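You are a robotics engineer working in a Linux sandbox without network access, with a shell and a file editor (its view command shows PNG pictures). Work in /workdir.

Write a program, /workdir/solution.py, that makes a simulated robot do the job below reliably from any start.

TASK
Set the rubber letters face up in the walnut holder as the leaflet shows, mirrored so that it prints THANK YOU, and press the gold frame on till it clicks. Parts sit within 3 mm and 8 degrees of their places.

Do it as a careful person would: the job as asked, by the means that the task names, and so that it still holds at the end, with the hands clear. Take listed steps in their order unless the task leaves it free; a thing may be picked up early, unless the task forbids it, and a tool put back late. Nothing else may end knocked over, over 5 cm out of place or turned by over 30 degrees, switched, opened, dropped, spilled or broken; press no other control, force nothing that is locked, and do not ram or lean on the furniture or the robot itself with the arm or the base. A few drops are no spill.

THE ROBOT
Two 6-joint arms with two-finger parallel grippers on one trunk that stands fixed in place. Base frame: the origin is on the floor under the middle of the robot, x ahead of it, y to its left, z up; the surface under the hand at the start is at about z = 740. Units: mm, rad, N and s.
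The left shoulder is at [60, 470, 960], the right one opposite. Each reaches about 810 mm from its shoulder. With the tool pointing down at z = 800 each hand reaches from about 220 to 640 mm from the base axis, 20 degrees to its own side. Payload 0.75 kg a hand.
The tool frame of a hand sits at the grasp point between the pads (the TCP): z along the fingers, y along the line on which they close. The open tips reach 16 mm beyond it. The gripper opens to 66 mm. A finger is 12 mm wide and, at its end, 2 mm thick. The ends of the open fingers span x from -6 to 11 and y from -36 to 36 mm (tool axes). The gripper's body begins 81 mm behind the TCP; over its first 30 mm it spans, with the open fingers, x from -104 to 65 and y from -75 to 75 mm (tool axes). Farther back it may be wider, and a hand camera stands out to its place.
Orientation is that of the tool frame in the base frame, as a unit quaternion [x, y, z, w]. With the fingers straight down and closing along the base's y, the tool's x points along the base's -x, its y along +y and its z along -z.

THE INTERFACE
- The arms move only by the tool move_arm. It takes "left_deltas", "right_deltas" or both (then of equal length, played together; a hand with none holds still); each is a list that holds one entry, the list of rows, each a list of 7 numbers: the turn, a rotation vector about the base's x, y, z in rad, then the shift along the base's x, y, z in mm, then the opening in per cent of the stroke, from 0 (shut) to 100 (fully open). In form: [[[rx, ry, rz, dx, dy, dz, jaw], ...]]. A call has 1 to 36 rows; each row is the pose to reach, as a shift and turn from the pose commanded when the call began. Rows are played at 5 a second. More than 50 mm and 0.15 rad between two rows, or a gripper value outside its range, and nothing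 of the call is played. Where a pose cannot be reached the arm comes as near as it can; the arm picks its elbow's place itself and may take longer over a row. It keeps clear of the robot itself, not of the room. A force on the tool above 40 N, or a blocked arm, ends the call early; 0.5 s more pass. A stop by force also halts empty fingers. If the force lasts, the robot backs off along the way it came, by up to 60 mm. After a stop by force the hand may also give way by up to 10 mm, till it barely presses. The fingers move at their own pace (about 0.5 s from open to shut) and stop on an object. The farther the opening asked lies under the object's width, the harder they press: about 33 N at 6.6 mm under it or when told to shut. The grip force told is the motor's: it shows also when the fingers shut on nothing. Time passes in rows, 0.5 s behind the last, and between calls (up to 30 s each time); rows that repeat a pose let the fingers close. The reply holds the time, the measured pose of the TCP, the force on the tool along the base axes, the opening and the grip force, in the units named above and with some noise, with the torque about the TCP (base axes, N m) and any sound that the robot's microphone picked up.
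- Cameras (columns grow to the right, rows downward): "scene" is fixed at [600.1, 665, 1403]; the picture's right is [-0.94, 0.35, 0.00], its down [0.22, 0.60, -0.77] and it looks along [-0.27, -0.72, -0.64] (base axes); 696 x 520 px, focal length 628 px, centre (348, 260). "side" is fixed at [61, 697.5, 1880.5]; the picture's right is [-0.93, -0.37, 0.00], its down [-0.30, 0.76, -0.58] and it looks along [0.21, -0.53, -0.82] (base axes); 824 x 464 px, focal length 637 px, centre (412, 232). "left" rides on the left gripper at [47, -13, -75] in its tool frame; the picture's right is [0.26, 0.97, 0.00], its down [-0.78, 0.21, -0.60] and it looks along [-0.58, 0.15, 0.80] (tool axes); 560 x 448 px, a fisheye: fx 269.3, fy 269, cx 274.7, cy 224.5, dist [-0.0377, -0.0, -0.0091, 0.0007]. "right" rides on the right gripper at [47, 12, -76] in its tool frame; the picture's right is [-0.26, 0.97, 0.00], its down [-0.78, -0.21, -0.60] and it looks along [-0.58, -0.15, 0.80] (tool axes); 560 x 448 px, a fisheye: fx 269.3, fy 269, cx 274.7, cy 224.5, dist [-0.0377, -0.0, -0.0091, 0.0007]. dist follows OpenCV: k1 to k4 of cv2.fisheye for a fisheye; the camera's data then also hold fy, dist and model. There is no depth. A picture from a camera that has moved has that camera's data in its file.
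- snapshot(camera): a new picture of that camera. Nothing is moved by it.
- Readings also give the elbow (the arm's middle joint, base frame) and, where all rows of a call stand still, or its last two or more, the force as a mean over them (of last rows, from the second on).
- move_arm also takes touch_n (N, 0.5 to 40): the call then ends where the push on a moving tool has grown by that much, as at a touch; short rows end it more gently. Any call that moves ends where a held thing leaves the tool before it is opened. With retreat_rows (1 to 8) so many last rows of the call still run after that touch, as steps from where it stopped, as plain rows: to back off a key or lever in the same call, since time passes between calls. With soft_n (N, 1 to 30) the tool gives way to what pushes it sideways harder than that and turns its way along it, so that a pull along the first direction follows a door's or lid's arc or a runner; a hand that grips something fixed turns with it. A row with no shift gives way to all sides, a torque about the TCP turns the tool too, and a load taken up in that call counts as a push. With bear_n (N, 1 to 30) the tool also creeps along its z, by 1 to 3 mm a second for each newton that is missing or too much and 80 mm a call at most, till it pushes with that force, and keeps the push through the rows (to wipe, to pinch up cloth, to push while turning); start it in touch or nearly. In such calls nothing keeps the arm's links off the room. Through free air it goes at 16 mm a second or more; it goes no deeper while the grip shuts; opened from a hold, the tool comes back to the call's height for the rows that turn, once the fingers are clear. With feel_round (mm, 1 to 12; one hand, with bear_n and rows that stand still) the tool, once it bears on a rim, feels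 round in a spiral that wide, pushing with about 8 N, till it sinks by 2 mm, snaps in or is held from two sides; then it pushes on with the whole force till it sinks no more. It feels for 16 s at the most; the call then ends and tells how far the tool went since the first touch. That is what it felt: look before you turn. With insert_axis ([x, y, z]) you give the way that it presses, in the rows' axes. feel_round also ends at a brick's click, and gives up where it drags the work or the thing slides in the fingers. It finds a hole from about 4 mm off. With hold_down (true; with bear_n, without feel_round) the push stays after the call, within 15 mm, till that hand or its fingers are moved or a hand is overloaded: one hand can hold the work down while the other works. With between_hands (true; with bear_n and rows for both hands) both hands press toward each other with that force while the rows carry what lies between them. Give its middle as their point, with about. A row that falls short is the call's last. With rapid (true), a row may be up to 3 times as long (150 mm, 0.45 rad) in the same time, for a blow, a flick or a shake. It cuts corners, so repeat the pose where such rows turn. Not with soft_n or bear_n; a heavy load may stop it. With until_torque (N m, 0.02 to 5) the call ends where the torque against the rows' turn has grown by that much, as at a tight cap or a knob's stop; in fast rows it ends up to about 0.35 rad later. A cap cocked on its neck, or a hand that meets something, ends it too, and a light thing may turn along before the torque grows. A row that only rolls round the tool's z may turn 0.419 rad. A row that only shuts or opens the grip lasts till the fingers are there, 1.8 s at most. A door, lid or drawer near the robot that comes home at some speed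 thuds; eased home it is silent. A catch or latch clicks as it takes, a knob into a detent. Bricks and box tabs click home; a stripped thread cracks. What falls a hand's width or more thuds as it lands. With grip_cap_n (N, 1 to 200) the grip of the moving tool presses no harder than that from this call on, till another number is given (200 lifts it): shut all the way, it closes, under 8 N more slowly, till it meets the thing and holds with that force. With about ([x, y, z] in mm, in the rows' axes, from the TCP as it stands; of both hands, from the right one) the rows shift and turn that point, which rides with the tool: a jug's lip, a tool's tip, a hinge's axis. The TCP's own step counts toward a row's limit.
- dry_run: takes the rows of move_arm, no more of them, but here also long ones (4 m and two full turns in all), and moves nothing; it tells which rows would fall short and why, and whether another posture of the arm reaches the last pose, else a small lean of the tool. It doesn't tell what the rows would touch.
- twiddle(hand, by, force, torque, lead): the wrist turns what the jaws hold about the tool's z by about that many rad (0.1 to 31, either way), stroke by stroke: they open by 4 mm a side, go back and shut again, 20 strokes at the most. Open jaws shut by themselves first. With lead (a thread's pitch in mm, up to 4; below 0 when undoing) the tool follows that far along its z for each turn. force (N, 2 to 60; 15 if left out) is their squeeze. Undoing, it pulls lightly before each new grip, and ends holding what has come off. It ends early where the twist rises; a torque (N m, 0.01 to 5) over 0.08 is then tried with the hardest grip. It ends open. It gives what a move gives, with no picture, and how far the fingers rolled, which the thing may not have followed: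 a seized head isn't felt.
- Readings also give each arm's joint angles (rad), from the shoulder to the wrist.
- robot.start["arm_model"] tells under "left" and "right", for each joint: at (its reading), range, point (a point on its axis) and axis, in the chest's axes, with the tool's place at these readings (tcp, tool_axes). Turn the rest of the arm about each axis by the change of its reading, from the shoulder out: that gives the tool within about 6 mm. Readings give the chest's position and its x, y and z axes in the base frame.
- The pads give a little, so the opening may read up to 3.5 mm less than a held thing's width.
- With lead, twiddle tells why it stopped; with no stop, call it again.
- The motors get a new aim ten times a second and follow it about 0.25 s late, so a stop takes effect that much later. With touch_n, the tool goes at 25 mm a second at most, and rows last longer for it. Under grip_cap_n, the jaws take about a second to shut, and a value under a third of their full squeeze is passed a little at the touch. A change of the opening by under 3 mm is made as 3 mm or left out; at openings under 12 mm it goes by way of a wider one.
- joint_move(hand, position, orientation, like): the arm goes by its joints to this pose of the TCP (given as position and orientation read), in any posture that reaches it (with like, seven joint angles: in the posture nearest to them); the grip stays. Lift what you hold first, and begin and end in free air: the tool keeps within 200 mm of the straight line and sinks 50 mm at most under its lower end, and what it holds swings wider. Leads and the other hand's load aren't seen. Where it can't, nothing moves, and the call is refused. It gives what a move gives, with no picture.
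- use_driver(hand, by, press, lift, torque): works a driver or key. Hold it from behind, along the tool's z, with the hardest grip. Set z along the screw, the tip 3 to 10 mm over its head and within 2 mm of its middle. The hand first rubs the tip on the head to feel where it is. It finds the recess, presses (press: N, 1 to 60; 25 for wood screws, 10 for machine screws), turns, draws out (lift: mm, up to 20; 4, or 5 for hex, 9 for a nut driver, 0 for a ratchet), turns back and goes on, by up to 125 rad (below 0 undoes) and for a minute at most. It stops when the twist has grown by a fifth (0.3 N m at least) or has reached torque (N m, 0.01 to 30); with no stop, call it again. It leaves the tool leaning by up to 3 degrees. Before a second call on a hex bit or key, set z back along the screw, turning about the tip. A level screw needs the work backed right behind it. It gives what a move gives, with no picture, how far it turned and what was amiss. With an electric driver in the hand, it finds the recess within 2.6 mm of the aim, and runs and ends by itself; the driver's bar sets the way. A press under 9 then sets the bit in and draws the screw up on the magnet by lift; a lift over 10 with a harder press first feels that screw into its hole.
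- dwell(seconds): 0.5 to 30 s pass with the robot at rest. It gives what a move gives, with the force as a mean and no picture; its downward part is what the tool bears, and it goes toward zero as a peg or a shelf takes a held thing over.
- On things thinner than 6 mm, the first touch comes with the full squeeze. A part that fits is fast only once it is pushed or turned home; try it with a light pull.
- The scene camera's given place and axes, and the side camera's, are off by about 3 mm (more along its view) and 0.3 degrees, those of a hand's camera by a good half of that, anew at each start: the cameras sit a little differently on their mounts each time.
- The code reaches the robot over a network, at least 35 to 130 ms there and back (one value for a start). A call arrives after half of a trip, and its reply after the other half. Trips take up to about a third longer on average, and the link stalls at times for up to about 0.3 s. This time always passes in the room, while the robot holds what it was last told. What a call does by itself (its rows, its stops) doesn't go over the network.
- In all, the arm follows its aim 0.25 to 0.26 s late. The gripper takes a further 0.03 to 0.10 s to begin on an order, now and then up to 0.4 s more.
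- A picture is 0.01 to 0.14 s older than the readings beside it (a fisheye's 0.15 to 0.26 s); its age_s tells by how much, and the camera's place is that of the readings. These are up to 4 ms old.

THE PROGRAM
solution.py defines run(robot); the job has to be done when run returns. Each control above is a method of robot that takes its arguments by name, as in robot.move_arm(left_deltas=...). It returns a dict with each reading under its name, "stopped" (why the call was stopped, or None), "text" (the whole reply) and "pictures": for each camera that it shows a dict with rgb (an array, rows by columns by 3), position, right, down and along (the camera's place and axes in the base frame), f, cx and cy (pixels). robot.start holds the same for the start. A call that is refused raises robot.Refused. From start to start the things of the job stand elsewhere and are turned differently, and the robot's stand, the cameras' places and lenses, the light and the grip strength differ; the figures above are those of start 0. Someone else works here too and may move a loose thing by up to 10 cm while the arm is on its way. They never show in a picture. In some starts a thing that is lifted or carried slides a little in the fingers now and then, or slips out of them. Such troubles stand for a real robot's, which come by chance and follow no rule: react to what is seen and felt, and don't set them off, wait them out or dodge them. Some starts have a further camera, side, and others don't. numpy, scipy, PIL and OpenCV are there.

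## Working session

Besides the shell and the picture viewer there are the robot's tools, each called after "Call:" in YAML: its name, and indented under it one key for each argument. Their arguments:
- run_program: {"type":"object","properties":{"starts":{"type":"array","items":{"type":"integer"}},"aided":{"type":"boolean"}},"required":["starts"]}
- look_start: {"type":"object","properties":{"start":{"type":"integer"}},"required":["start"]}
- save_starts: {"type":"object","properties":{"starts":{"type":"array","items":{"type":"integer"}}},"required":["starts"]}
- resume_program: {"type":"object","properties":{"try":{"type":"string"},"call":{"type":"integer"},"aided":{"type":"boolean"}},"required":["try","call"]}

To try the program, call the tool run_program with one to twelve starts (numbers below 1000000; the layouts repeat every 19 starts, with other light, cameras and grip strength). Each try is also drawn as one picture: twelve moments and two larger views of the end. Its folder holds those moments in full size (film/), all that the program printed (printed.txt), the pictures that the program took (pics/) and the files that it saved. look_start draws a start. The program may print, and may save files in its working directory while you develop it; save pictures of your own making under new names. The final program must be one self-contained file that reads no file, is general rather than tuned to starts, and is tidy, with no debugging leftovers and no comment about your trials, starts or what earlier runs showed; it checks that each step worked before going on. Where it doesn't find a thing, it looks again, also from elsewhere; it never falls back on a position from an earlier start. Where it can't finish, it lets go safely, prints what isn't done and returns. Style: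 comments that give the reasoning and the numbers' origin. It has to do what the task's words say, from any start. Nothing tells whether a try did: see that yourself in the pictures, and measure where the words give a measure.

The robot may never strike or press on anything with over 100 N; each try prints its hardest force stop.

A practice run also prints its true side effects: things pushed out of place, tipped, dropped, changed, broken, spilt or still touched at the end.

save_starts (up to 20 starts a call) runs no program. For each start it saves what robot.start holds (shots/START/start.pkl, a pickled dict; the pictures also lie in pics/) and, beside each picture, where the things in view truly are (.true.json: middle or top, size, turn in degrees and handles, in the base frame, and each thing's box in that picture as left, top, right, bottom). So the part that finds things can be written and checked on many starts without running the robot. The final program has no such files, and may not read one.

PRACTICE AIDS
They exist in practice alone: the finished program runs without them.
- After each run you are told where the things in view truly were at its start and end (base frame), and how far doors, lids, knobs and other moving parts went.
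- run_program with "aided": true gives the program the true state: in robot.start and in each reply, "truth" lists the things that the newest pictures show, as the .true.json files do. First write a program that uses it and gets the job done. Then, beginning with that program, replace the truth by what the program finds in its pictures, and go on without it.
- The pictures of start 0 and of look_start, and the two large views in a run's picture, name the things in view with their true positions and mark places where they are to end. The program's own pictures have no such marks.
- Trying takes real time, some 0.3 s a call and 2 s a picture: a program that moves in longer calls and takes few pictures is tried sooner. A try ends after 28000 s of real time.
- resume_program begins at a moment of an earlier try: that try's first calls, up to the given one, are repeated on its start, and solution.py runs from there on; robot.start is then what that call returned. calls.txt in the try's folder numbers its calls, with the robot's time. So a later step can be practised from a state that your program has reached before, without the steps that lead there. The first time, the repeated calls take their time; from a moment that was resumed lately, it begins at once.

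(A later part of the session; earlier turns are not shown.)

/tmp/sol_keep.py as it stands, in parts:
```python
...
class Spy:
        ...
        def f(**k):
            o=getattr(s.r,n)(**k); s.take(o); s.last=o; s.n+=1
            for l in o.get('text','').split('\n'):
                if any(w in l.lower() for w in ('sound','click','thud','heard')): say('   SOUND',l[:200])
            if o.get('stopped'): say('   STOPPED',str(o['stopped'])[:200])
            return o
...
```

Call:
run_program:
  starts: [316,317,318,319,320,321,322,323,324,325,326,327]

```text
start 316: the program ran to its end; ended at 491 s after 270 calls; force stops 0; side effects: none; picture: runs/039_start316/film.png
truly, at the start (base frame, mm): letter t block middle [535.0, 139.0, 764.0], turned 72.0 degrees; letter h block middle [404.0, -310.0, 764.0], turned 95.0 degrees; letter a block middle [400.0, -259.0, 764.0], turned 83.0 degrees; letter n block middle [330.0, -55.0, 764.0], turned -55.0 degrees; letter k block middle [306.0, -223.0, 764.0], turned -130.0 degrees; maple leaf block middle [308.0, 105.0, 764.0], turned 176.0 degrees; letter y block middle [424.0, 74.0, 764.0], turned -147.0 degrees; letter o block middle [453.0, -252.0, 764.0], turned -58.0 degrees; letter u block middle [308.0, 187.0, 764.0], turned 61.0 degrees; gold retaining frame middle [505.0, -65.0, 757.0], turned -90.0 degrees; walnut stamp holder middle [420.0, -65.0, 765.0], turned -90.0 degrees; letter stamp board middle [420.0, -65.0, 749.0], turned -90.0 degrees; leaflet middle [660.0, -137.0, 873.0], turned -88.0 degrees
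truly, at the end (base frame, mm): letter t block middle [421.0, -157.0, 782.0], turned -90.0 degrees; letter h block middle [420.0, -134.0, 782.0], turned -90.0 degrees; letter a block middle [420.0, -111.0, 782.0], turned -89.0 degrees; letter n block middle [420.0, -87.0, 782.0], turned -90.0 degrees; letter k block middle [420.0, -65.0, 782.0], turned -89.0 degrees; maple leaf block middle [420.0, -41.0, 782.0], turned -89.0 degrees; letter y block middle [420.0, -18.0, 782.0], turned -90.0 degrees; letter o block middle [420.0, 5.0, 782.0], turned -90.0 degrees; letter u block middle [419.0, 28.0, 782.0], turned -90.0 degrees; gold retaining frame middle [420.0, -64.0, 780.0], turned -90.0 degrees; leaf-stamped t-shirt middle [448.0, -506.0, 770.0], its own corners (two of the hem, then the upper outer ends) [[467.0, -458.0, 742.0], [462.0, -523.0, 741.0], [465.0, -590.0, 741.0], [409.0, -444.0, 741.0]], the middle of its top edge [437.0, -559.0, 767.0], 21% lying open; walnut stamp holder middle [420.0, -64.0, 765.0], turned -90.0 degrees; letter stamp board middle [420.0, -65.0, 749.0], turned -90.0 degrees
The stamp is set and closed.

start 317: the program ran to its end; ended at 519 s after 287 calls; force stops 0; side effects: none; picture: runs/039_start317/film.png
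truly, at the start (base frame, mm): letter t block middle [267.0, 127.0, 752.0], turned -93.0 degrees; letter h block middle [351.0, -144.0, 764.0], turned -54.0 degrees; letter a block middle [533.0, -234.0, 764.0], turned -153.0 degrees; letter n block middle [512.0, 173.0, 764.0], turned -52.0 degrees; letter k block middle [445.0, -248.0, 764.0], turned -3.0 degrees; maple leaf block middle [441.0, 186.0, 764.0], turned 122.0 degrees; letter y block middle [338.0, 68.0, 764.0], turned -155.0 degrees; letter o block middle [422.0, -159.0, 764.0], turned 45.0 degrees; letter u block middle [439.0, 249.0, 764.0], turned 116.0 degrees; gold retaining frame middle [505.0, -15.0, 757.0], turned -90.0 degrees; walnut stamp holder middle [420.0, -15.0, 765.0], turned -90.0 degrees; letter stamp board middle [420.0, -15.0, 749.0], turned -90.0 degrees; leaflet middle [671.0, 26.0, 873.0], turned -93.0 degrees; leaf-stamped t-shirt middle [448.0, -456.0, 770.0], its own corners (two of the hem, then the upper outer ends) [[467.0, -408.0, 742.0], [462.0, -473.0, 741.0], [465.0, -540.0, 741.0], [409.0, -394.0, 741.0]], the middle of its top edge [437.0, -509.0, 767.0], 21% lying open
truly, at the end (base frame, mm): letter t block middle [419.0, -107.0, 782.0], turned -90.0 degrees; letter h block middle [419.0, -84.0, 782.0], turned -90.0 degrees; letter a block middle [420.0, -61.0, 782.0], turned -90.0 degrees; letter n block middle [419.0, -38.0, 782.0], turned -90.0 degrees; letter k block middle [420.0, -15.0, 782.0], turned -90.0 degrees; maple leaf block middle [419.0, 8.0, 782.0], turned -90.0 degrees; letter y block middle [419.0, 31.0, 782.0], turned -90.0 degrees; letter o block middle [420.0, 54.0, 782.0], turned -90.0 degrees; letter u block middle [419.0, 77.0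, 782.0], turned -90.0 degrees; gold retaining frame middle [420.0, -15.0, 780.0], turned -90.0 degrees; leaf-stamped t-shirt middle [448.0, -456.0, 770.0], its own corners (two of the hem, then the upper outer ends) [[467.0, -408.0, 742.0], [462.0, -473.0, 741.0], [465.0, -540.0, 741.0], [409.0, -394.0, 741.0]], the middle of its top edge [437.0, -509.0, 767.0], 21% lying open
The stamp is set and closed.

start 318: the program ran to its end; ended at 821 s after 379 calls; force stops 0; side effects: none; picture: runs/039_start318/film.png
truly, at the start (base frame, mm): letter t block middle [556.0, 263.0, 749.0], turned 27.0 degrees; letter h block middle [368.0, -203.0, 764.0], turned 88.0 degrees; letter a block middle [515.0, -179.0, 764.0], turned 70.0 degrees; letter n block middle [552.0, 308.0, 754.0], turned -156.0 degrees; letter k block middle [302.0, -259.0, 749.0], turned -125.0 degrees; maple leaf block middle [316.0, 301.0, 764.0], turned -141.0 degrees; letter y block middle [357.0, 157.0, 764.0], turned 10.0 degrees; letter o block middle [413.0, -202.0, 764.0], turned 66.0 degrees; letter u block middle [304.0, 157.0, 764.0], turned 7.0 degrees; gold retaining frame middle [505.0, 35.0, 757.0], turned -90.0 degrees; walnut stamp holder middle [420.0, 35.0, 765.0], turned -90.0 degrees; letter stamp board middle [420.0, 35.0, 749.0], turned -90.0 degrees; leaflet middle [697.0, 34.0, 873.0], turned -89.0 degrees
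truly, at the end (base frame, mm): letter t block middle [421.0, -57.0, 782.0], turned -90.0 degrees; letter h block middle [421.0, -35.0, 782.0], turned -90.0 degrees; letter a block middle [420.0, -11.0, 782.0], turned -90.0 degrees; letter n block middle [420.0, 12.0, 782.0], turned 90.0 degrees; letter k block middle [421.0, 35.0, 782.0], turned -90.0 degrees; maple leaf block middle [420.0, 58.0, 782.0], turned -90.0 degrees; letter y block middle [421.0, 81.0, 782.0], turned -90.0 degrees; letter o block middle [421.0, 103.0, 782.0], turned 90.0 degrees; letter u block middle [421.0, 126.0, 782.0], turned -90.0 degrees; gold retaining frame middle [420.0, 35.0, 780.0], turned -90.0 degrees; leaf-stamped t-shirt middle [448.0, -406.0, 770.0], its own corners (two of the hem, then the upper outer ends) [[467.0, -358.0, 742.0], [462.0, -423.0, 741.0], [465.0, -490.0, 741.0], [409.0, -344.0, 741.0]], the middle of its top edge [437.0, -459.0, 767.0], 21% lying open; folded yellow t-shirt middle [410.0, -710.0, 750.0], turned -91.0 degrees; walnut stamp holder middle [420.0, 35.0, 765.0], turned -90.0 degrees; letter stamp board middle [420.0, 35.0, 749.0], turned -90.0 degrees
truly, parts that move: door lever turns from 0 (shut) to 40 (open) degrees: -0 at the start, -0 to -0 on the way, -0 at the end
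Looking again: a block is not where it was.
The stamp is set and closed.

start 319: the program ran to its end; ended at 491 s after 282 calls; force stops 0; side effects: none; picture: runs/039_start319/film.png
truly, at the start (base frame, mm): letter t block middle [392.0, 234.0, 764.0], turned 169.0 degrees; letter h block middle [360.0, -94.0, 764.0], turned -74.0 degrees; letter a block middle [509.0, -228.0, 764.0], turned 96.0 degrees; letter n block middle [312.0, 132.0, 764.0], turned -161.0 degrees; letter k block middle [518.0, -110.0, 764.0], turned 82.0 degrees; maple leaf block middle [316.0, -34.0, 764.0], turned -164.0 degrees; letter y block middle [363.0, 182.0, 764.0], turned -44.0 degrees; letter o block middle [401.0, -133.0, 764.0], turned -128.0 degrees; letter u block middle [313.0, 172.0, 764.0], turned -76.0 degrees; gold retaining frame middle [505.0, 35.0, 757.0], turned -90.0 degrees; walnut stamp holder middle [420.0, 35.0, 765.0], turned -90.0 degrees; letter stamp board middle [420.0, 35.0, 749.0], turned -90.0 degrees; leaflet middle [701.0, -49.0, 873.0], turned -93.0 degrees; leaf-stamped t-shirt middle [448.0, -406.0, 770.0], its own corners (two of the hem, then the upper outer ends) [[467.0, -358.0, 742.0], [462.0, -423.0, 741.0], [465.0, -490.0, 741.0], [409.0, -344.0, 741.0]], the middle of its top edge [437.0, -459.0, 767.0], 21% lying open
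truly, at the end (base frame, mm): letter t block middle [420.0, -57.0, 782.0], turned -90.0 degrees; letter h block middle [420.0, -35.0, 782.0], turned -90.0 degrees; letter a block middle [420.0, -11.0, 782.0], turned -90.0 degrees; letter n block middle [420.0, 12.0, 782.0], turned -90.0 degrees; letter k block middle [420.0, 35.0, 782.0], turned -91.0 degrees; maple leaf block middle [420.0, 58.0, 782.0], turned -90.0 degrees; letter y block middle [420.0, 81.0, 782.0], turned -90.0 degrees; letter o block middle [420.0, 103.0, 782.0], turned -90.0 degrees; letter u block middle [420.0, 126.0, 782.0], turned -90.0 degrees; gold retaining frame middle [420.0, 34.0, 780.0], turned -90.0 degrees; leaf-stamped t-shirt middle [448.0, -406.0, 770.0], its own corners (two of the hem, then the upper outer ends) [[467.0, -358.0, 742.0], [462.0, -423.0, 741.0], [465.0, -490.0, 741.0], [409.0, -344.0, 741.0]], the middle of its top edge [437.0, -459.0, 767.0], 21% lying open; folded yellow t-shirt middle [410.0, -711.0, 750.0], turned -91.0 degrees; walnut stamp holder middle [420.0, 34.0, 765.0], turned -90.0 degrees; letter stamp board middle [420.0, 35.0, 749.0], turned -90.0 degrees
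The stamp is set and closed.

start 320: the program ran to its end; ended at 714 s after 353 calls; force stops 0; side effects: none; picture: runs/039_start320/film.png
truly, at the start (base frame, mm): letter t block middle [439.0, 287.0, 749.0], turned 87.0 degrees; letter h block middle [552.0, -314.0, 749.0], turned 128.0 degrees; letter a block middle [324.0, -137.0, 749.0], turned 113.0 degrees; letter n block middle [366.0, 116.0, 764.0], turned 57.0 degrees; letter k block middle [579.0, -155.0, 764.0], turned -129.0 degrees; maple leaf block middle [512.0, 193.0, 764.0], turned 54.0 degrees; letter y block middle [410.0, -24.0, 764.0], turned 89.0 degrees; letter o block middle [389.0, -173.0, 764.0], turned -165.0 degrees; letter u block middle [353.0, 73.0, 764.0], turned -4.0 degrees; gold retaining frame middle [560.0, 14.0, 757.0], turned 84.0 degrees; walnut stamp holder middle [470.0, -15.0, 765.0], turned -90.0 degrees; letter stamp board middle [470.0, -15.0, 749.0], turned -90.0 degrees; leaf-stamped t-shirt middle [498.0, -456.0, 770.0], its own corners (two of the hem, then the upper outer ends) [[517.0, -408.0, 742.0], [512.0, -473.0, 741.0], [515.0, -540.0, 741.0], [459.0, -394.0, 741.0]], the middle of its top edge [487.0, -509.0, 767.0], 21% lying open; leaflet middle [717.0, 60.0, 873.0], turned -92.0 degrees
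truly, at the end (base frame, mm): letter t block middle [470.0, -107.0, 782.0], turned -90.0 degrees; letter h block middle [470.0, -83.0, 782.0], turned -90.0 degrees; letter a block middle [470.0, -61.0, 782.0], turned -90.0 degrees; letter n block middle [470.0, -37.0, 782.0], turned 90.0 degrees; letter k block middle [470.0, -14.0, 782.0], turned -90.0 degrees; maple leaf block middle [470.0, 8.0, 782.0], turned -90.0 degrees; letter y block middle [470.0, 32.0, 782.0], turned -90.0 degrees; letter o block middle [470.0, 55.0, 782.0], turned 90.0 degrees; letter u block middle [470.0, 77.0, 782.0], turned -90.0 degrees; gold retaining frame middle [470.0, -14.0, 780.0], turned 90.0 degrees; leaf-stamped t-shirt middle [498.0, -456.0, 770.0], its own corners (two of the hem, then the upper outer ends) [[517.0, -408.0, 742.0], [512.0, -473.0, 741.0], [515.0, -540.0, 741.0], [459.0, -394.0, 741.0]], the middle of its top edge [487.0, -509.0, 767.0], 21% lying open
The stamp is set and closed.

start 321: the program ran to its end; ended at 622 s after 334 calls; force stops 0; side effects: none; picture: runs/039_start321/film.png
truly, at the start (base frame, mm): letter t block middle [352.0, 248.0, 764.0], turned 31.0 degrees; letter h block middle [517.0, -158.0, 764.0], turned -105.0 degrees; letter a block middle [553.0, -298.0, 759.0], turned 32.0 degrees; letter n block middle [326.0, 82.0, 749.0], turned -174.0 degrees; letter k block middle [579.0, -250.0, 764.0], turned -99.0 degrees; maple leaf block middle [588.0, 222.0, 764.0], turned 141.0 degrees; letter y block middle [387.0, 170.0, 764.0], turned 110.0 degrees; letter o block middle [371.0, -151.0, 764.0], turned -39.0 degrees; letter u block middle [539.0, 193.0, 764.0], turned 85.0 degrees; gold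 retaining frame middle [555.0, -15.0, 757.0], turned -90.0 degrees; walnut stamp holder middle [470.0, -15.0, 765.0], turned -90.0 degrees; letter stamp board middle [470.0, -15.0, 749.0], turned -90.0 degrees; leaflet middle [747.0, -114.0, 873.0], turned -90.0 degrees; leaf-stamped t-shirt middle [498.0, -456.0, 770.0], its own corners (two of the hem, then the upper outer ends) [[517.0, -408.0, 742.0], [512.0, -473.0, 741.0], [515.0, -540.0, 741.0], [459.0, -394.0, 741.0]], the middle of its top edge [487.0, -509.0, 767.0], 21% lying open
truly, at the end (base frame, mm): letter t block middle [469.0, -107.0, 782.0], turned -90.0 degrees; letter h block middle [469.0, -84.0, 782.0], turned -90.0 degrees; letter a block middle [469.0, -61.0, 782.0], turned -90.0 degrees; letter n block middle [469.0, -38.0, 782.0], turned 90.0 degrees; letter k block middle [469.0, -15.0, 782.0], turned -90.0 degrees; maple leaf block middle [469.0, 8.0, 782.0], turned -90.0 degrees; letter y block middle [469.0, 31.0, 782.0], turned -90.0 degrees; letter o block middle [470.0, 54.0, 782.0], turned -90.0 degrees; letter u block middle [470.0, 77.0, 782.0], turned -90.0 degrees; gold retaining frame middle [469.0, -15.0, 780.0], turned -90.0 degrees; leaf-stamped t-shirt middle [498.0, -456.0, 770.0], its own corners (two of the hem, then the upper outer ends) [[517.0, -408.0, 742.0], [512.0, -473.0, 741.0], [515.0, -540.0, 741.0], [459.0, -394.0, 741.0]], the middle of its top edge [487.0, -509.0, 767.0], 21% lying open
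The stamp is set and closed.

start 322: the program ran to its end; ended at 621 s after 329 calls; force stops 0; side effects: none; picture: runs/039_start322/film.png
truly, at the start (base frame, mm): letter t block middle [372.0, 80.0, 764.0], turned 81.0 degrees; letter h block middle [356.0, -233.0, 764.0], turned 155.0 degrees; letter a block middle [317.0, -316.0, 749.0], turned 146.0 degrees; letter n block middle [469.0, 90.0, 764.0], turned -174.0 degrees; letter k block middle [575.0, -339.0, 764.0], turned 42.0 degrees; maple leaf block middle [581.0, 106.0, 764.0], turned 3.0 degrees; letter y block middle [448.0, 38.0, 764.0], turned 85.0 degrees; letter o block middle [454.0, -317.0, 764.0], turned 146.0 degrees; letter u block middle [384.0, 132.0, 764.0], turned -141.0 degrees; gold retaining frame middle [555.0, -115.0, 757.0], turned -90.0 degrees; walnut stamp holder middle [470.0, -115.0, 765.0], turned -90.0 degrees; letter stamp board middle [470.0, -115.0, 749.0], turned -90.0 degrees
truly, at the end (base frame, mm): letter t block middle [469.0, -207.0, 782.0], turned -90.0 degrees; letter h block middle [469.0, -184.0, 782.0], turned -90.0 degrees; letter a block middle [469.0, -161.0, 782.0], turned -90.0 degrees; letter n block middle [469.0, -138.0, 782.0], turned 90.0 degrees; letter k block middle [469.0, -115.0, 782.0], turned -90.0 degrees; maple leaf block middle [469.0, -92.0, 782.0], turned -90.0 degrees; letter y block middle [469.0, -69.0, 782.0], turned -90.0 degrees; letter o block middle [469.0, -46.0, 782.0], turned 90.0 degrees; letter u block middle [469.0, -23.0, 782.0], turned -90.0 degrees; gold retaining frame middle [470.0, -115.0, 780.0], turned -90.0 degrees; leaf-stamped t-shirt middle [498.0, -556.0, 770.0],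 its own corners (two of the hem, then the upper outer ends) [[517.0, -507.0, 742.0], [512.0, -573.0, 741.0], [515.0, -640.0, 741.0], [459.0, -493.0, 741.0]], the middle of its top edge [487.0, -609.0, 767.0], 21% lying open; walnut stamp holder middle [470.0, -115.0, 765.0], turned -90.0 degrees; letter stamp board middle [470.0, -115.0, 749.0], turned -90.0 degrees
The stamp is set and closed.

start 323: the program ran to its end; ended at 637 s after 326 calls; force stops 0; side effects: none; picture: runs/039_start323/film.png
truly, at the start (base frame, mm): letter t block middle [561.0, 209.0, 749.0], turned -174.0 degrees; letter h block middle [457.0, -151.0, 764.0], turned -112.0 degrees; letter a block middle [268.0, -237.0, 749.0], turned -151.0 degrees; letter n block middle [303.0, 148.0, 764.0], turned -114.0 degrees; letter k block middle [380.0, -219.0, 764.0], turned -53.0 degrees; maple leaf block middle [308.0, 304.0, 764.0], turned 88.0 degrees; letter y block middle [361.0, 82.0, 764.0], turned -126.0 degrees; letter o block middle [380.0, -179.0, 764.0], turned 87.0 degrees; letter u block middle [492.0, 214.0, 764.0], turned 97.0 degrees; gold retaining frame middle [505.0, 35.0, 757.0], turned -90.0 degrees; walnut stamp holder middle [420.0, 35.0, 765.0], turned -90.0 degrees; letter stamp board middle [420.0, 35.0, 749.0], turned -90.0 degrees
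truly, at the end (base frame, mm): letter t block middle [420.0, -57.0, 782.0], turned -90.0 degrees; letter h block middle [420.0, -34.0, 782.0], turned -90.0 degrees; letter a block middle [420.0, -12.0, 782.0], turned -90.0 degrees; letter n block middle [420.0, 11.0, 782.0], turned 90.0 degrees; letter k block middle [420.0, 35.0, 782.0], turned -90.0 degrees; maple leaf block middle [420.0, 57.0, 782.0], turned -90.0 degrees; letter y block middle [421.0, 80.0, 782.0], turned -90.0 degrees; letter o block middle [421.0, 104.0, 782.0], turned -90.0 degrees; letter u block middle [421.0, 126.0, 782.0], turned -90.0 degrees; gold retaining frame middle [420.0, 34.0, 780.0], turned -90.0 degrees; leaf-stamped t-shirt middle [448.0, -406.0, 770.0], its own corners (two of the hem, then the upper outer ends) [[467.0, -358.0, 742.0], [462.0, -423.0, 741.0], [465.0, -490.0, 741.0], [409.0, -344.0, 741.0]], the middle of its top edge [437.0, -459.0, 767.0], 21% lying open; folded yellow t-shirt middle [410.0, -711.0, 750.0], turned -91.0 degrees; walnut stamp holder middle [420.0, 34.0, 765.0], turned -90.0 degrees
The stamp is set and closed.

start 324: the program ran to its end; ended at 778 s after 383 calls; force stops 0; side effects: none; picture: runs/039_start324/film.png
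truly, at the start (base frame, mm): letter t block middle [270.0, 161.0, 749.0], turned 48.0 degrees; letter h block middle [526.0, -220.0, 764.0], turned 146.0 degrees; letter a block middle [362.0, -334.0, 764.0], turned -99.0 degrees; letter n block middle [371.0, -76.0, 764.0], turned 154.0 degrees; letter k block middle [515.0, -321.0, 764.0], turned 84.0 degrees; maple leaf block middle [301.0, -19.0, 764.0], turned 56.0 degrees; letter y block middle [397.0, 100.0, 764.0], turned 75.0 degrees; letter o block middle [373.0, -232.0, 764.0], turned -118.0 degrees; letter u block middle [566.0, 162.0, 749.0], turned 63.0 degrees; gold retaining frame middle [505.0, -65.0, 757.0], turned -90.0 degrees; leaf-stamped t-shirt middle [448.0, -506.0, 770.0], its own corners (two of the hem, then the upper outer ends) [[467.0, -458.0, 742.0], [462.0, -523.0, 741.0], [465.0, -590.0, 741.0], [409.0, -444.0, 741.0]], the middle of its top edge [437.0, -559.0, 767.0], 21% lying open; leaflet middle [688.0, -104.0, 873.0], turned -91.0 degrees; walnut stamp holder middle [420.0, -65.0, 765.0], turned -90.0 degrees; letter stamp board middle [420.0, -65.0, 749.0], turned -90.0 degrees
truly, at the end (base frame, mm): letter t block middle [421.0, -156.0, 782.0], turned -90.0 degrees; letter h block middle [421.0, -133.0, 782.0], turned -90.0 degrees; letter a block middle [420.0, -111.0, 782.0], turned -90.0 degrees; letter n block middle [420.0, -88.0, 782.0], turned -90.0 degrees; letter k block middle [421.0, -65.0, 782.0], turned -90.0 degrees; maple leaf block middle [421.0, -41.0, 782.0], turned -90.0 degrees; letter y block middle [420.0, -19.0, 782.0], turned -90.0 degrees; letter o block middle [420.0, 5.0, 782.0], turned 90.0 degrees; letter u block middle [421.0, 28.0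, 782.0], turned -90.0 degrees; gold retaining frame middle [421.0, -64.0, 780.0], turned -90.0 degrees; leaf-stamped t-shirt middle [448.0, -506.0, 770.0], its own corners (two of the hem, then the upper outer ends) [[467.0, -458.0, 742.0], [462.0, -523.0, 741.0], [465.0, -590.0, 741.0], [409.0, -444.0, 741.0]], the middle of its top edge [437.0, -559.0, 767.0], 21% lying open; walnut stamp holder middle [421.0, -64.0, 765.0], turned -90.0 degrees; letter stamp board middle [420.0, -65.0, 749.0], turned -90.0 degrees
Looking again: a block is not where it was.
The stamp is set and closed.

start 325: the program ran to its end; ended at 607 s after 310 calls; force stops 0; side effects: none; picture: runs/039_start325/film.png
truly, at the start (base frame, mm): letter t block middle [287.0, 121.0, 759.0], turned 120.0 degrees; letter h block middle [467.0, -343.0, 764.0], turned -114.0 degrees; letter a block middle [427.0, -363.0, 764.0], turned 26.0 degrees; letter n block middle [478.0, 25.0, 764.0], turned 91.0 degrees; letter k block middle [452.0, -285.0, 764.0], turned -154.0 degrees; maple leaf block middle [328.0, -206.0, 764.0], turned 50.0 degrees; letter y block middle [401.0, 64.0, 764.0], turned 75.0 degrees; letter o block middle [278.0, -277.0, 749.0], turned 110.0 degrees; letter u block middle [357.0, 112.0, 764.0], turned 70.0 degrees; gold retaining frame middle [505.0, -115.0, 757.0], turned -90.0 degrees; walnut stamp holder middle [420.0, -115.0, 765.0], turned -90.0 degrees; letter stamp board middle [420.0, -115.0, 749.0], turned -90.0 degrees; leaflet middle [669.0, -90.0, 873.0], turned -93.0 degrees; leaf-stamped t-shirt middle [448.0, -556.0, 770.0], its own corners (two of the hem, then the upper outer ends) [[467.0, -508.0, 742.0], [462.0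, -573.0, 741.0], [465.0, -640.0, 741.0], [409.0, -494.0, 741.0]], the middle of its top edge [437.0, -609.0, 767.0], 21% lying open
truly, at the end (base frame, mm): letter t block middle [421.0, -207.0, 782.0], turned -90.0 degrees; letter h block middle [421.0, -184.0, 782.0], turned -90.0 degrees; letter a block middle [421.0, -161.0, 782.0], turned -90.0 degrees; letter n block middle [421.0, -138.0, 782.0], turned -90.0 degrees; letter k block middle [420.0, -115.0, 782.0], turned -90.0 degrees; maple leaf block middle [420.0, -92.0, 782.0], turned -90.0 degrees; letter y block middle [420.0, -69.0, 782.0], turned -90.0 degrees; letter o block middle [420.0, -46.0, 782.0], turned 91.0 degrees; letter u block middle [420.0, -24.0, 782.0], turned -90.0 degrees; gold retaining frame middle [420.0, -115.0, 780.0], turned -90.0 degrees; leaf-stamped t-shirt middle [448.0, -556.0, 770.0], its own corners (two of the hem, then the upper outer ends) [[467.0, -508.0, 742.0], [462.0, -573.0, 741.0], [465.0, -640.0, 741.0], [409.0, -494.0, 741.0]], the middle of its top edge [437.0, -609.0, 767.0], 21% lying open; walnut stamp holder middle [420.0, -115.0, 765.0], turned -90.0 degrees; letter stamp board middle [420.0, -115.0, 749.0], turned -90.0 degrees
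The stamp is set and closed.

start 326: the program ran to its end; ended at 722 s after 354 calls; force stops 0; side effects: none; picture: runs/039_start326/film.png
truly, at the start (base frame, mm): letter t block middle [520.0, 286.0, 764.0], turned 140.0 degrees; letter h block middle [480.0, -273.0, 752.0], turned 166.0 degrees; letter a block middle [318.0, -119.0, 764.0], turned 55.0 degrees; letter n block middle [301.0, -1.0, 764.0], turned -123.0 degrees; letter k block middle [432.0, -145.0, 764.0], turned -9.0 degrees; maple leaf block middle [278.0, 238.0, 749.0], turned -30.0 degrees; letter y block middle [337.0, 158.0, 764.0], turned -94.0 degrees; letter o block middle [414.0, -214.0, 764.0], turned 136.0 degrees; letter u block middle [345.0, 230.0, 764.0], turned 122.0 degrees; gold retaining frame middle [505.0, 35.0, 757.0], turned -90.0 degrees; walnut stamp holder middle [420.0, 35.0, 765.0], turned -90.0 degrees; letter stamp board middle [420.0, 35.0, 749.0], turned -90.0 degrees; leaflet middle [684.0, -1.0, 873.0], turned -93.0 degrees; leaf-stamped t-shirt middle [448.0, -406.0, 770.0], its own corners (two of the hem, then the upper outer ends) [[467.0, -358.0, 742.0], [462.0, -423.0, 741.0], [465.0, -490.0, 741.0], [409.0, -344.0, 741.0]], the middle of its top edge [437.0, -459.0, 767.0], 21% lying open
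truly, at the end (base frame, mm): letter t block middle [421.0, -57.0, 782.0], turned -90.0 degrees; letter h block middle [420.0, -35.0, 782.0], turned -90.0 degrees; letter a block middle [420.0, -12.0, 782.0], turned -90.0 degrees; letter n block middle [420.0, 11.0, 782.0], turned 90.0 degrees; letter k block middle [420.0, 34.0, 782.0], turned -90.0 degrees; maple leaf block middle [420.0, 58.0, 782.0], turned -90.0 degrees; letter y block middle [420.0, 80.0, 782.0], turned -90.0 degrees; letter o block middle [420.0, 103.0, 782.0], turned -90.0 degrees; letter u block middle [420.0, 126.0, 782.0], turned -90.0 degrees; gold retaining frame middle [420.0, 34.0, 780.0], turned -90.0 degrees; leaf-stamped t-shirt middle [448.0, -406.0, 770.0], its own corners (two of the hem, then the upper outer ends) [[467.0, -358.0, 742.0], [462.0, -423.0, 741.0], [465.0, -490.0, 741.0], [409.0, -344.0, 741.0]], the middle of its top edge [437.0, -459.0, 767.0], 21% lying open; folded yellow t-shirt middle [410.0, -711.0, 750.0], turned -91.0 degrees; walnut stamp holder middle [420.0, 34.0, 765.0], turned -90.0 degrees; letter stamp board middle [420.0, 35.0, 749.0], turned -90.0 degrees
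Looking again: a block is not where it was.
The stamp is set and closed.

start 327: the program ran to its end; ended at 569 s after 292 calls; force stops 0; side effects: none; picture: runs/039_start327/film.png
truly, at the start (base frame, mm): letter t block middle [307.0, 117.0, 764.0], turned 6.0 degrees; letter h block middle [302.0, -304.0, 764.0], turned -46.0 degrees; letter a block middle [427.0, -232.0, 764.0], turned -34.0 degrees; letter n block middle [309.0, 232.0, 749.0], turned -50.0 degrees; letter k block middle [398.0, -319.0, 764.0], turned 110.0 degrees; maple leaf block middle [490.0, 94.0, 764.0], turned -30.0 degrees; letter y block middle [400.0, 98.0, 764.0], turned -103.0 degrees; letter o block middle [327.0, -199.0, 764.0], turned -54.0 degrees; letter u block middle [401.0, 202.0, 764.0], turned 152.0 degrees; gold retaining frame middle [505.0, -65.0, 757.0], turned -90.0 degrees; walnut stamp holder middle [420.0, -65.0, 765.0], turned -90.0 degrees; letter stamp board middle [420.0, -65.0, 749.0], turned -90.0 degrees; leaflet middle [662.0, -134.0, 873.0], turned -92.0 degrees
truly, at the end (base frame, mm): letter t block middle [420.0, -156.0, 782.0], turned -90.0 degrees; letter h block middle [420.0, -134.0, 782.0], turned -90.0 degrees; letter a block middle [420.0, -111.0, 782.0], turned -90.0 degrees; letter n block middle [420.0, -87.0, 782.0], turned 91.0 degrees; letter k block middle [420.0, -64.0, 782.0], turned -90.0 degrees; maple leaf block middle [420.0, -41.0, 782.0], turned -90.0 degrees; letter y block middle [420.0, -18.0, 782.0], turned -90.0 degrees; letter o block middle [420.0, 5.0, 782.0], turned 90.0 degrees; letter u block middle [420.0, 27.0, 782.0], turned -90.0 degrees; gold retaining frame middle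 [420.0, -64.0, 780.0], turned -90.0 degrees; leaf-stamped t-shirt middle [448.0, -506.0, 770.0], its own corners (two of the hem, then the upper outer ends) [[467.0, -458.0, 742.0], [462.0, -523.0, 741.0], [465.0, -590.0, 741.0], [409.0, -444.0, 741.0]], the middle of its top edge [437.0, -559.0, 767.0], 21% lying open; walnut stamp holder middle [420.0, -64.0, 765.0], turned -90.0 degrees; letter stamp board middle [420.0, -65.0, 749.0], turned -90.0 degrees
The stamp is set and closed.
```

```bash
cd /workdir; ls runs/039_start318 runs/039_start318/film; cat dev/contact.py; for s in 318 324 326; do grep -n -i "click\|thud" runs/039_start$s/calls.txt | head -5; done
```

```text
runs/039_start318:
calls.txt
film
film.png
pics
printed.txt
solution.py

runs/039_start318/film:
00_0s.png
01_20s.png
02_48s.png
03_122s.png
04_158s.png
05_200s.png
06_255s.png
07_329s.png
08_424s.png
09_562s.png
10_692s.png
11_821s.png
import sys,glob,cv2,numpy as np
d=sys.argv[1]; a,b=int(sys.argv[2]),int(sys.argv[3]); w=int(sys.argv[4]) if len(sys.argv)>4 else 200
F=sorted(glob.glob(f'/workdir/runs/{d}/pics/*.png'),key=lambda f:int(f.split('/')[-1].split('_')[0]))
ims=[]
for k,f in list(enumerate(F))[a:b]:
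    im=cv2.resize(cv2.imread(f),(w,w*4//5),interpolation=cv2.INTER_AREA)
    cv2.putText(im,f"{k}:{f.split('/')[-1][:5]}",(2,12),0,0.45,(0,0,255),1); ims.append(im)
n=1600//w; ims+=[ims[0]*0]*(-len(ims)%n)
cv2.imwrite('/tmp/t.png',np.vstack([np.hstack(ims[k:k+n]) for k in range(0,len(ims),n)]))
print(len(F))
```

View /workdir/runs/039_start318/film.png

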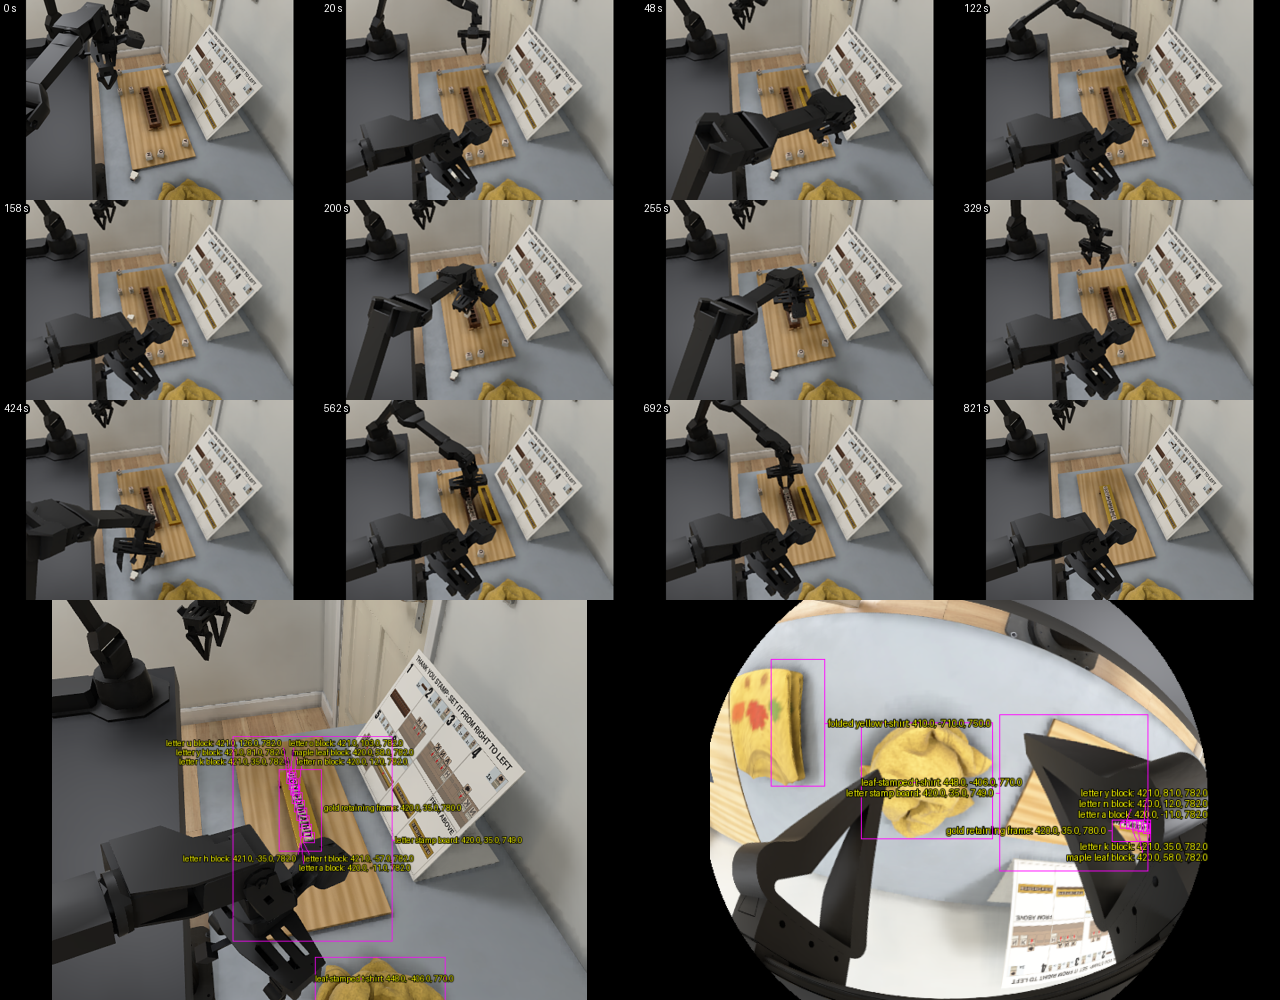

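```bash
cd /workdir; cat > /tmp/last.py <<'E'
import glob,cv2,numpy as np,sys
ims=[]
for d in sorted(glob.glob(f'/workdir/runs/{sys.argv[1]}_start*')):
    F=sorted(glob.glob(d+'/pics/*.png'),key=lambda f:int(f.split('/')[-1].split('_')[0]))
    im=cv2.imread(F[-1]); im=cv2.resize(im,(448,358),interpolation=cv2.INTER_AREA)
    cv2.putText(im,d[-3:]+' '+F[-1].split('/')[-1],(2,16),0,0.6,(0,0,255),2); ims.append(im)
cv2.imwrite('/tmp/l.png',np.vstack([np.hstack(ims[k:k+4]) for k in range(0,12,4)]))
E
python3 /tmp/last.py 039; sed -n '2280,2384p' solution.py
```

```text
            arm.line(shifted(arm.tool, 18 * UP))
        else:
            raise Trouble("the frame does not go over the letters")
        scene.frame, self.presses = self.release(arm), 0

    def look_at_frame(self, arm):
        """Tells how high the held frame is above its seat."""
        view = self.look_at_load(arm)
        place_by_letters(arm, view, self.load.boxes(arm.tool @ self.load.G))
        return frame_height(arm.tool @ self.load.G)

    def press_frame(self):
        """Presses on the middle of the frame's rails, harder each time, until it clicks."""
        solids = self.scene.solids(without=self.scene.frame)
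        cost, arm, tool = min(((effort(arm, tool, PRESS_OPENING, solids) + 0.2 * RNG.random(),
                                arm, tool) for arm in self.arms for tool in PRESS_POSES),
                              key=lambda option: option[0])
        if cost == np.inf:
            raise Trouble("no hand gets onto the frame")
        self.presses += 1
        arm.jaw = PRESS_OPENING
        self.go(arm, shifted(tool, HOVER * UP))
        self.look(arm)
        arm.line(shifted(tool, 6 * UP), pace=8)
        arm.trim(PAD, tool)
        arm.line(shifted(arm.tool, (tool[2, 3] - 1 - arm.tool[2, 3]) * UP), pace=2)
        for newtons in (18, 25, 32):    # push fits take up to 30 N; the arm stops at 40
            if not self.clicked():
                arm.push(PAD, newtons)
        arm.line(shifted(tool, HOVER * UP))
        if not self.clicked():
            raise Trouble("the frame does not click")

    def clicked(self):
        return any(arm.clicks for arm in self.arms)

    def check_holder(self):
        """Looks at letters and frame with both hands."""
        arms = sorted(self.arms, key=lambda arm: arm not in self.out)
        views = [self.look_at_holder(arm) for arm in arms]
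        self.scene.frame = self.scene.locate_frame(views)
        self.scene.check_seats([view for view in views if view.placed])

    def step(self):
        """Does the next thing that is to be done."""
        scene = self.scene
        if scene.missing():
            self.advance()
            if not scene.missing():
                self.check_holder()
        elif scene.frame is None:
            raise Trouble("the frame is nowhere to be seen")
        elif frame_height(scene.frame) < 6 and self.presses < 3:
            self.press_frame()
        else:
            self.lay_frame()

    def work(self):
        """Goes step by step until the frame has clicked. After any trouble it frees the
        hands and looks at everything anew, from other viewpoints."""
        troubles, lost = 0, True
        for _ in range(90):
            try:
                if lost:
                    if troubles:
                        self.recover()
                    self.survey(again=troubles > 0)
                    lost = False
                if self.clicked() and not self.scene.missing():
                    self.check_holder()
                    return
                self.step()
            except (Trouble, self.robot.Refused) as trouble:
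                print(f"Looking again: {trouble}.")
                troubles, lost = troubles + 1, True
                if troubles > 12:
                    return

    def finish(self):
        """Lets go of whatever is held and takes both arms away."""
        for step in [self.recover] + [functools.partial(self.park, arm) for arm in self.out]:
            try:
                step()
            except (Trouble, self.robot.Refused) as trouble:
                print(f"While clearing away: {trouble}.")

    def undone(self):
        """What is left to do. The click vouches for a frame that the last look missed."""
        frame = self.scene.frame
        on = self.clicked() if frame is None else frame_height(frame) < 6
        return ([f"set the {letter}" for letter in self.scene.missing()]
                + ([] if on else ["put the frame on"])
                + ([] if self.clicked() else ["press the frame till it clicks"]))


def run(robot):
    try:
        job = Job(robot)
    except Trouble as trouble:
        print(f"Nothing is done: {trouble}.")
        return
    job.work()
    job.finish()
    undone = job.undone()
    print("Not done: " + "; ".join(undone) + "." if undone else "The stamp is set and closed.")
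```

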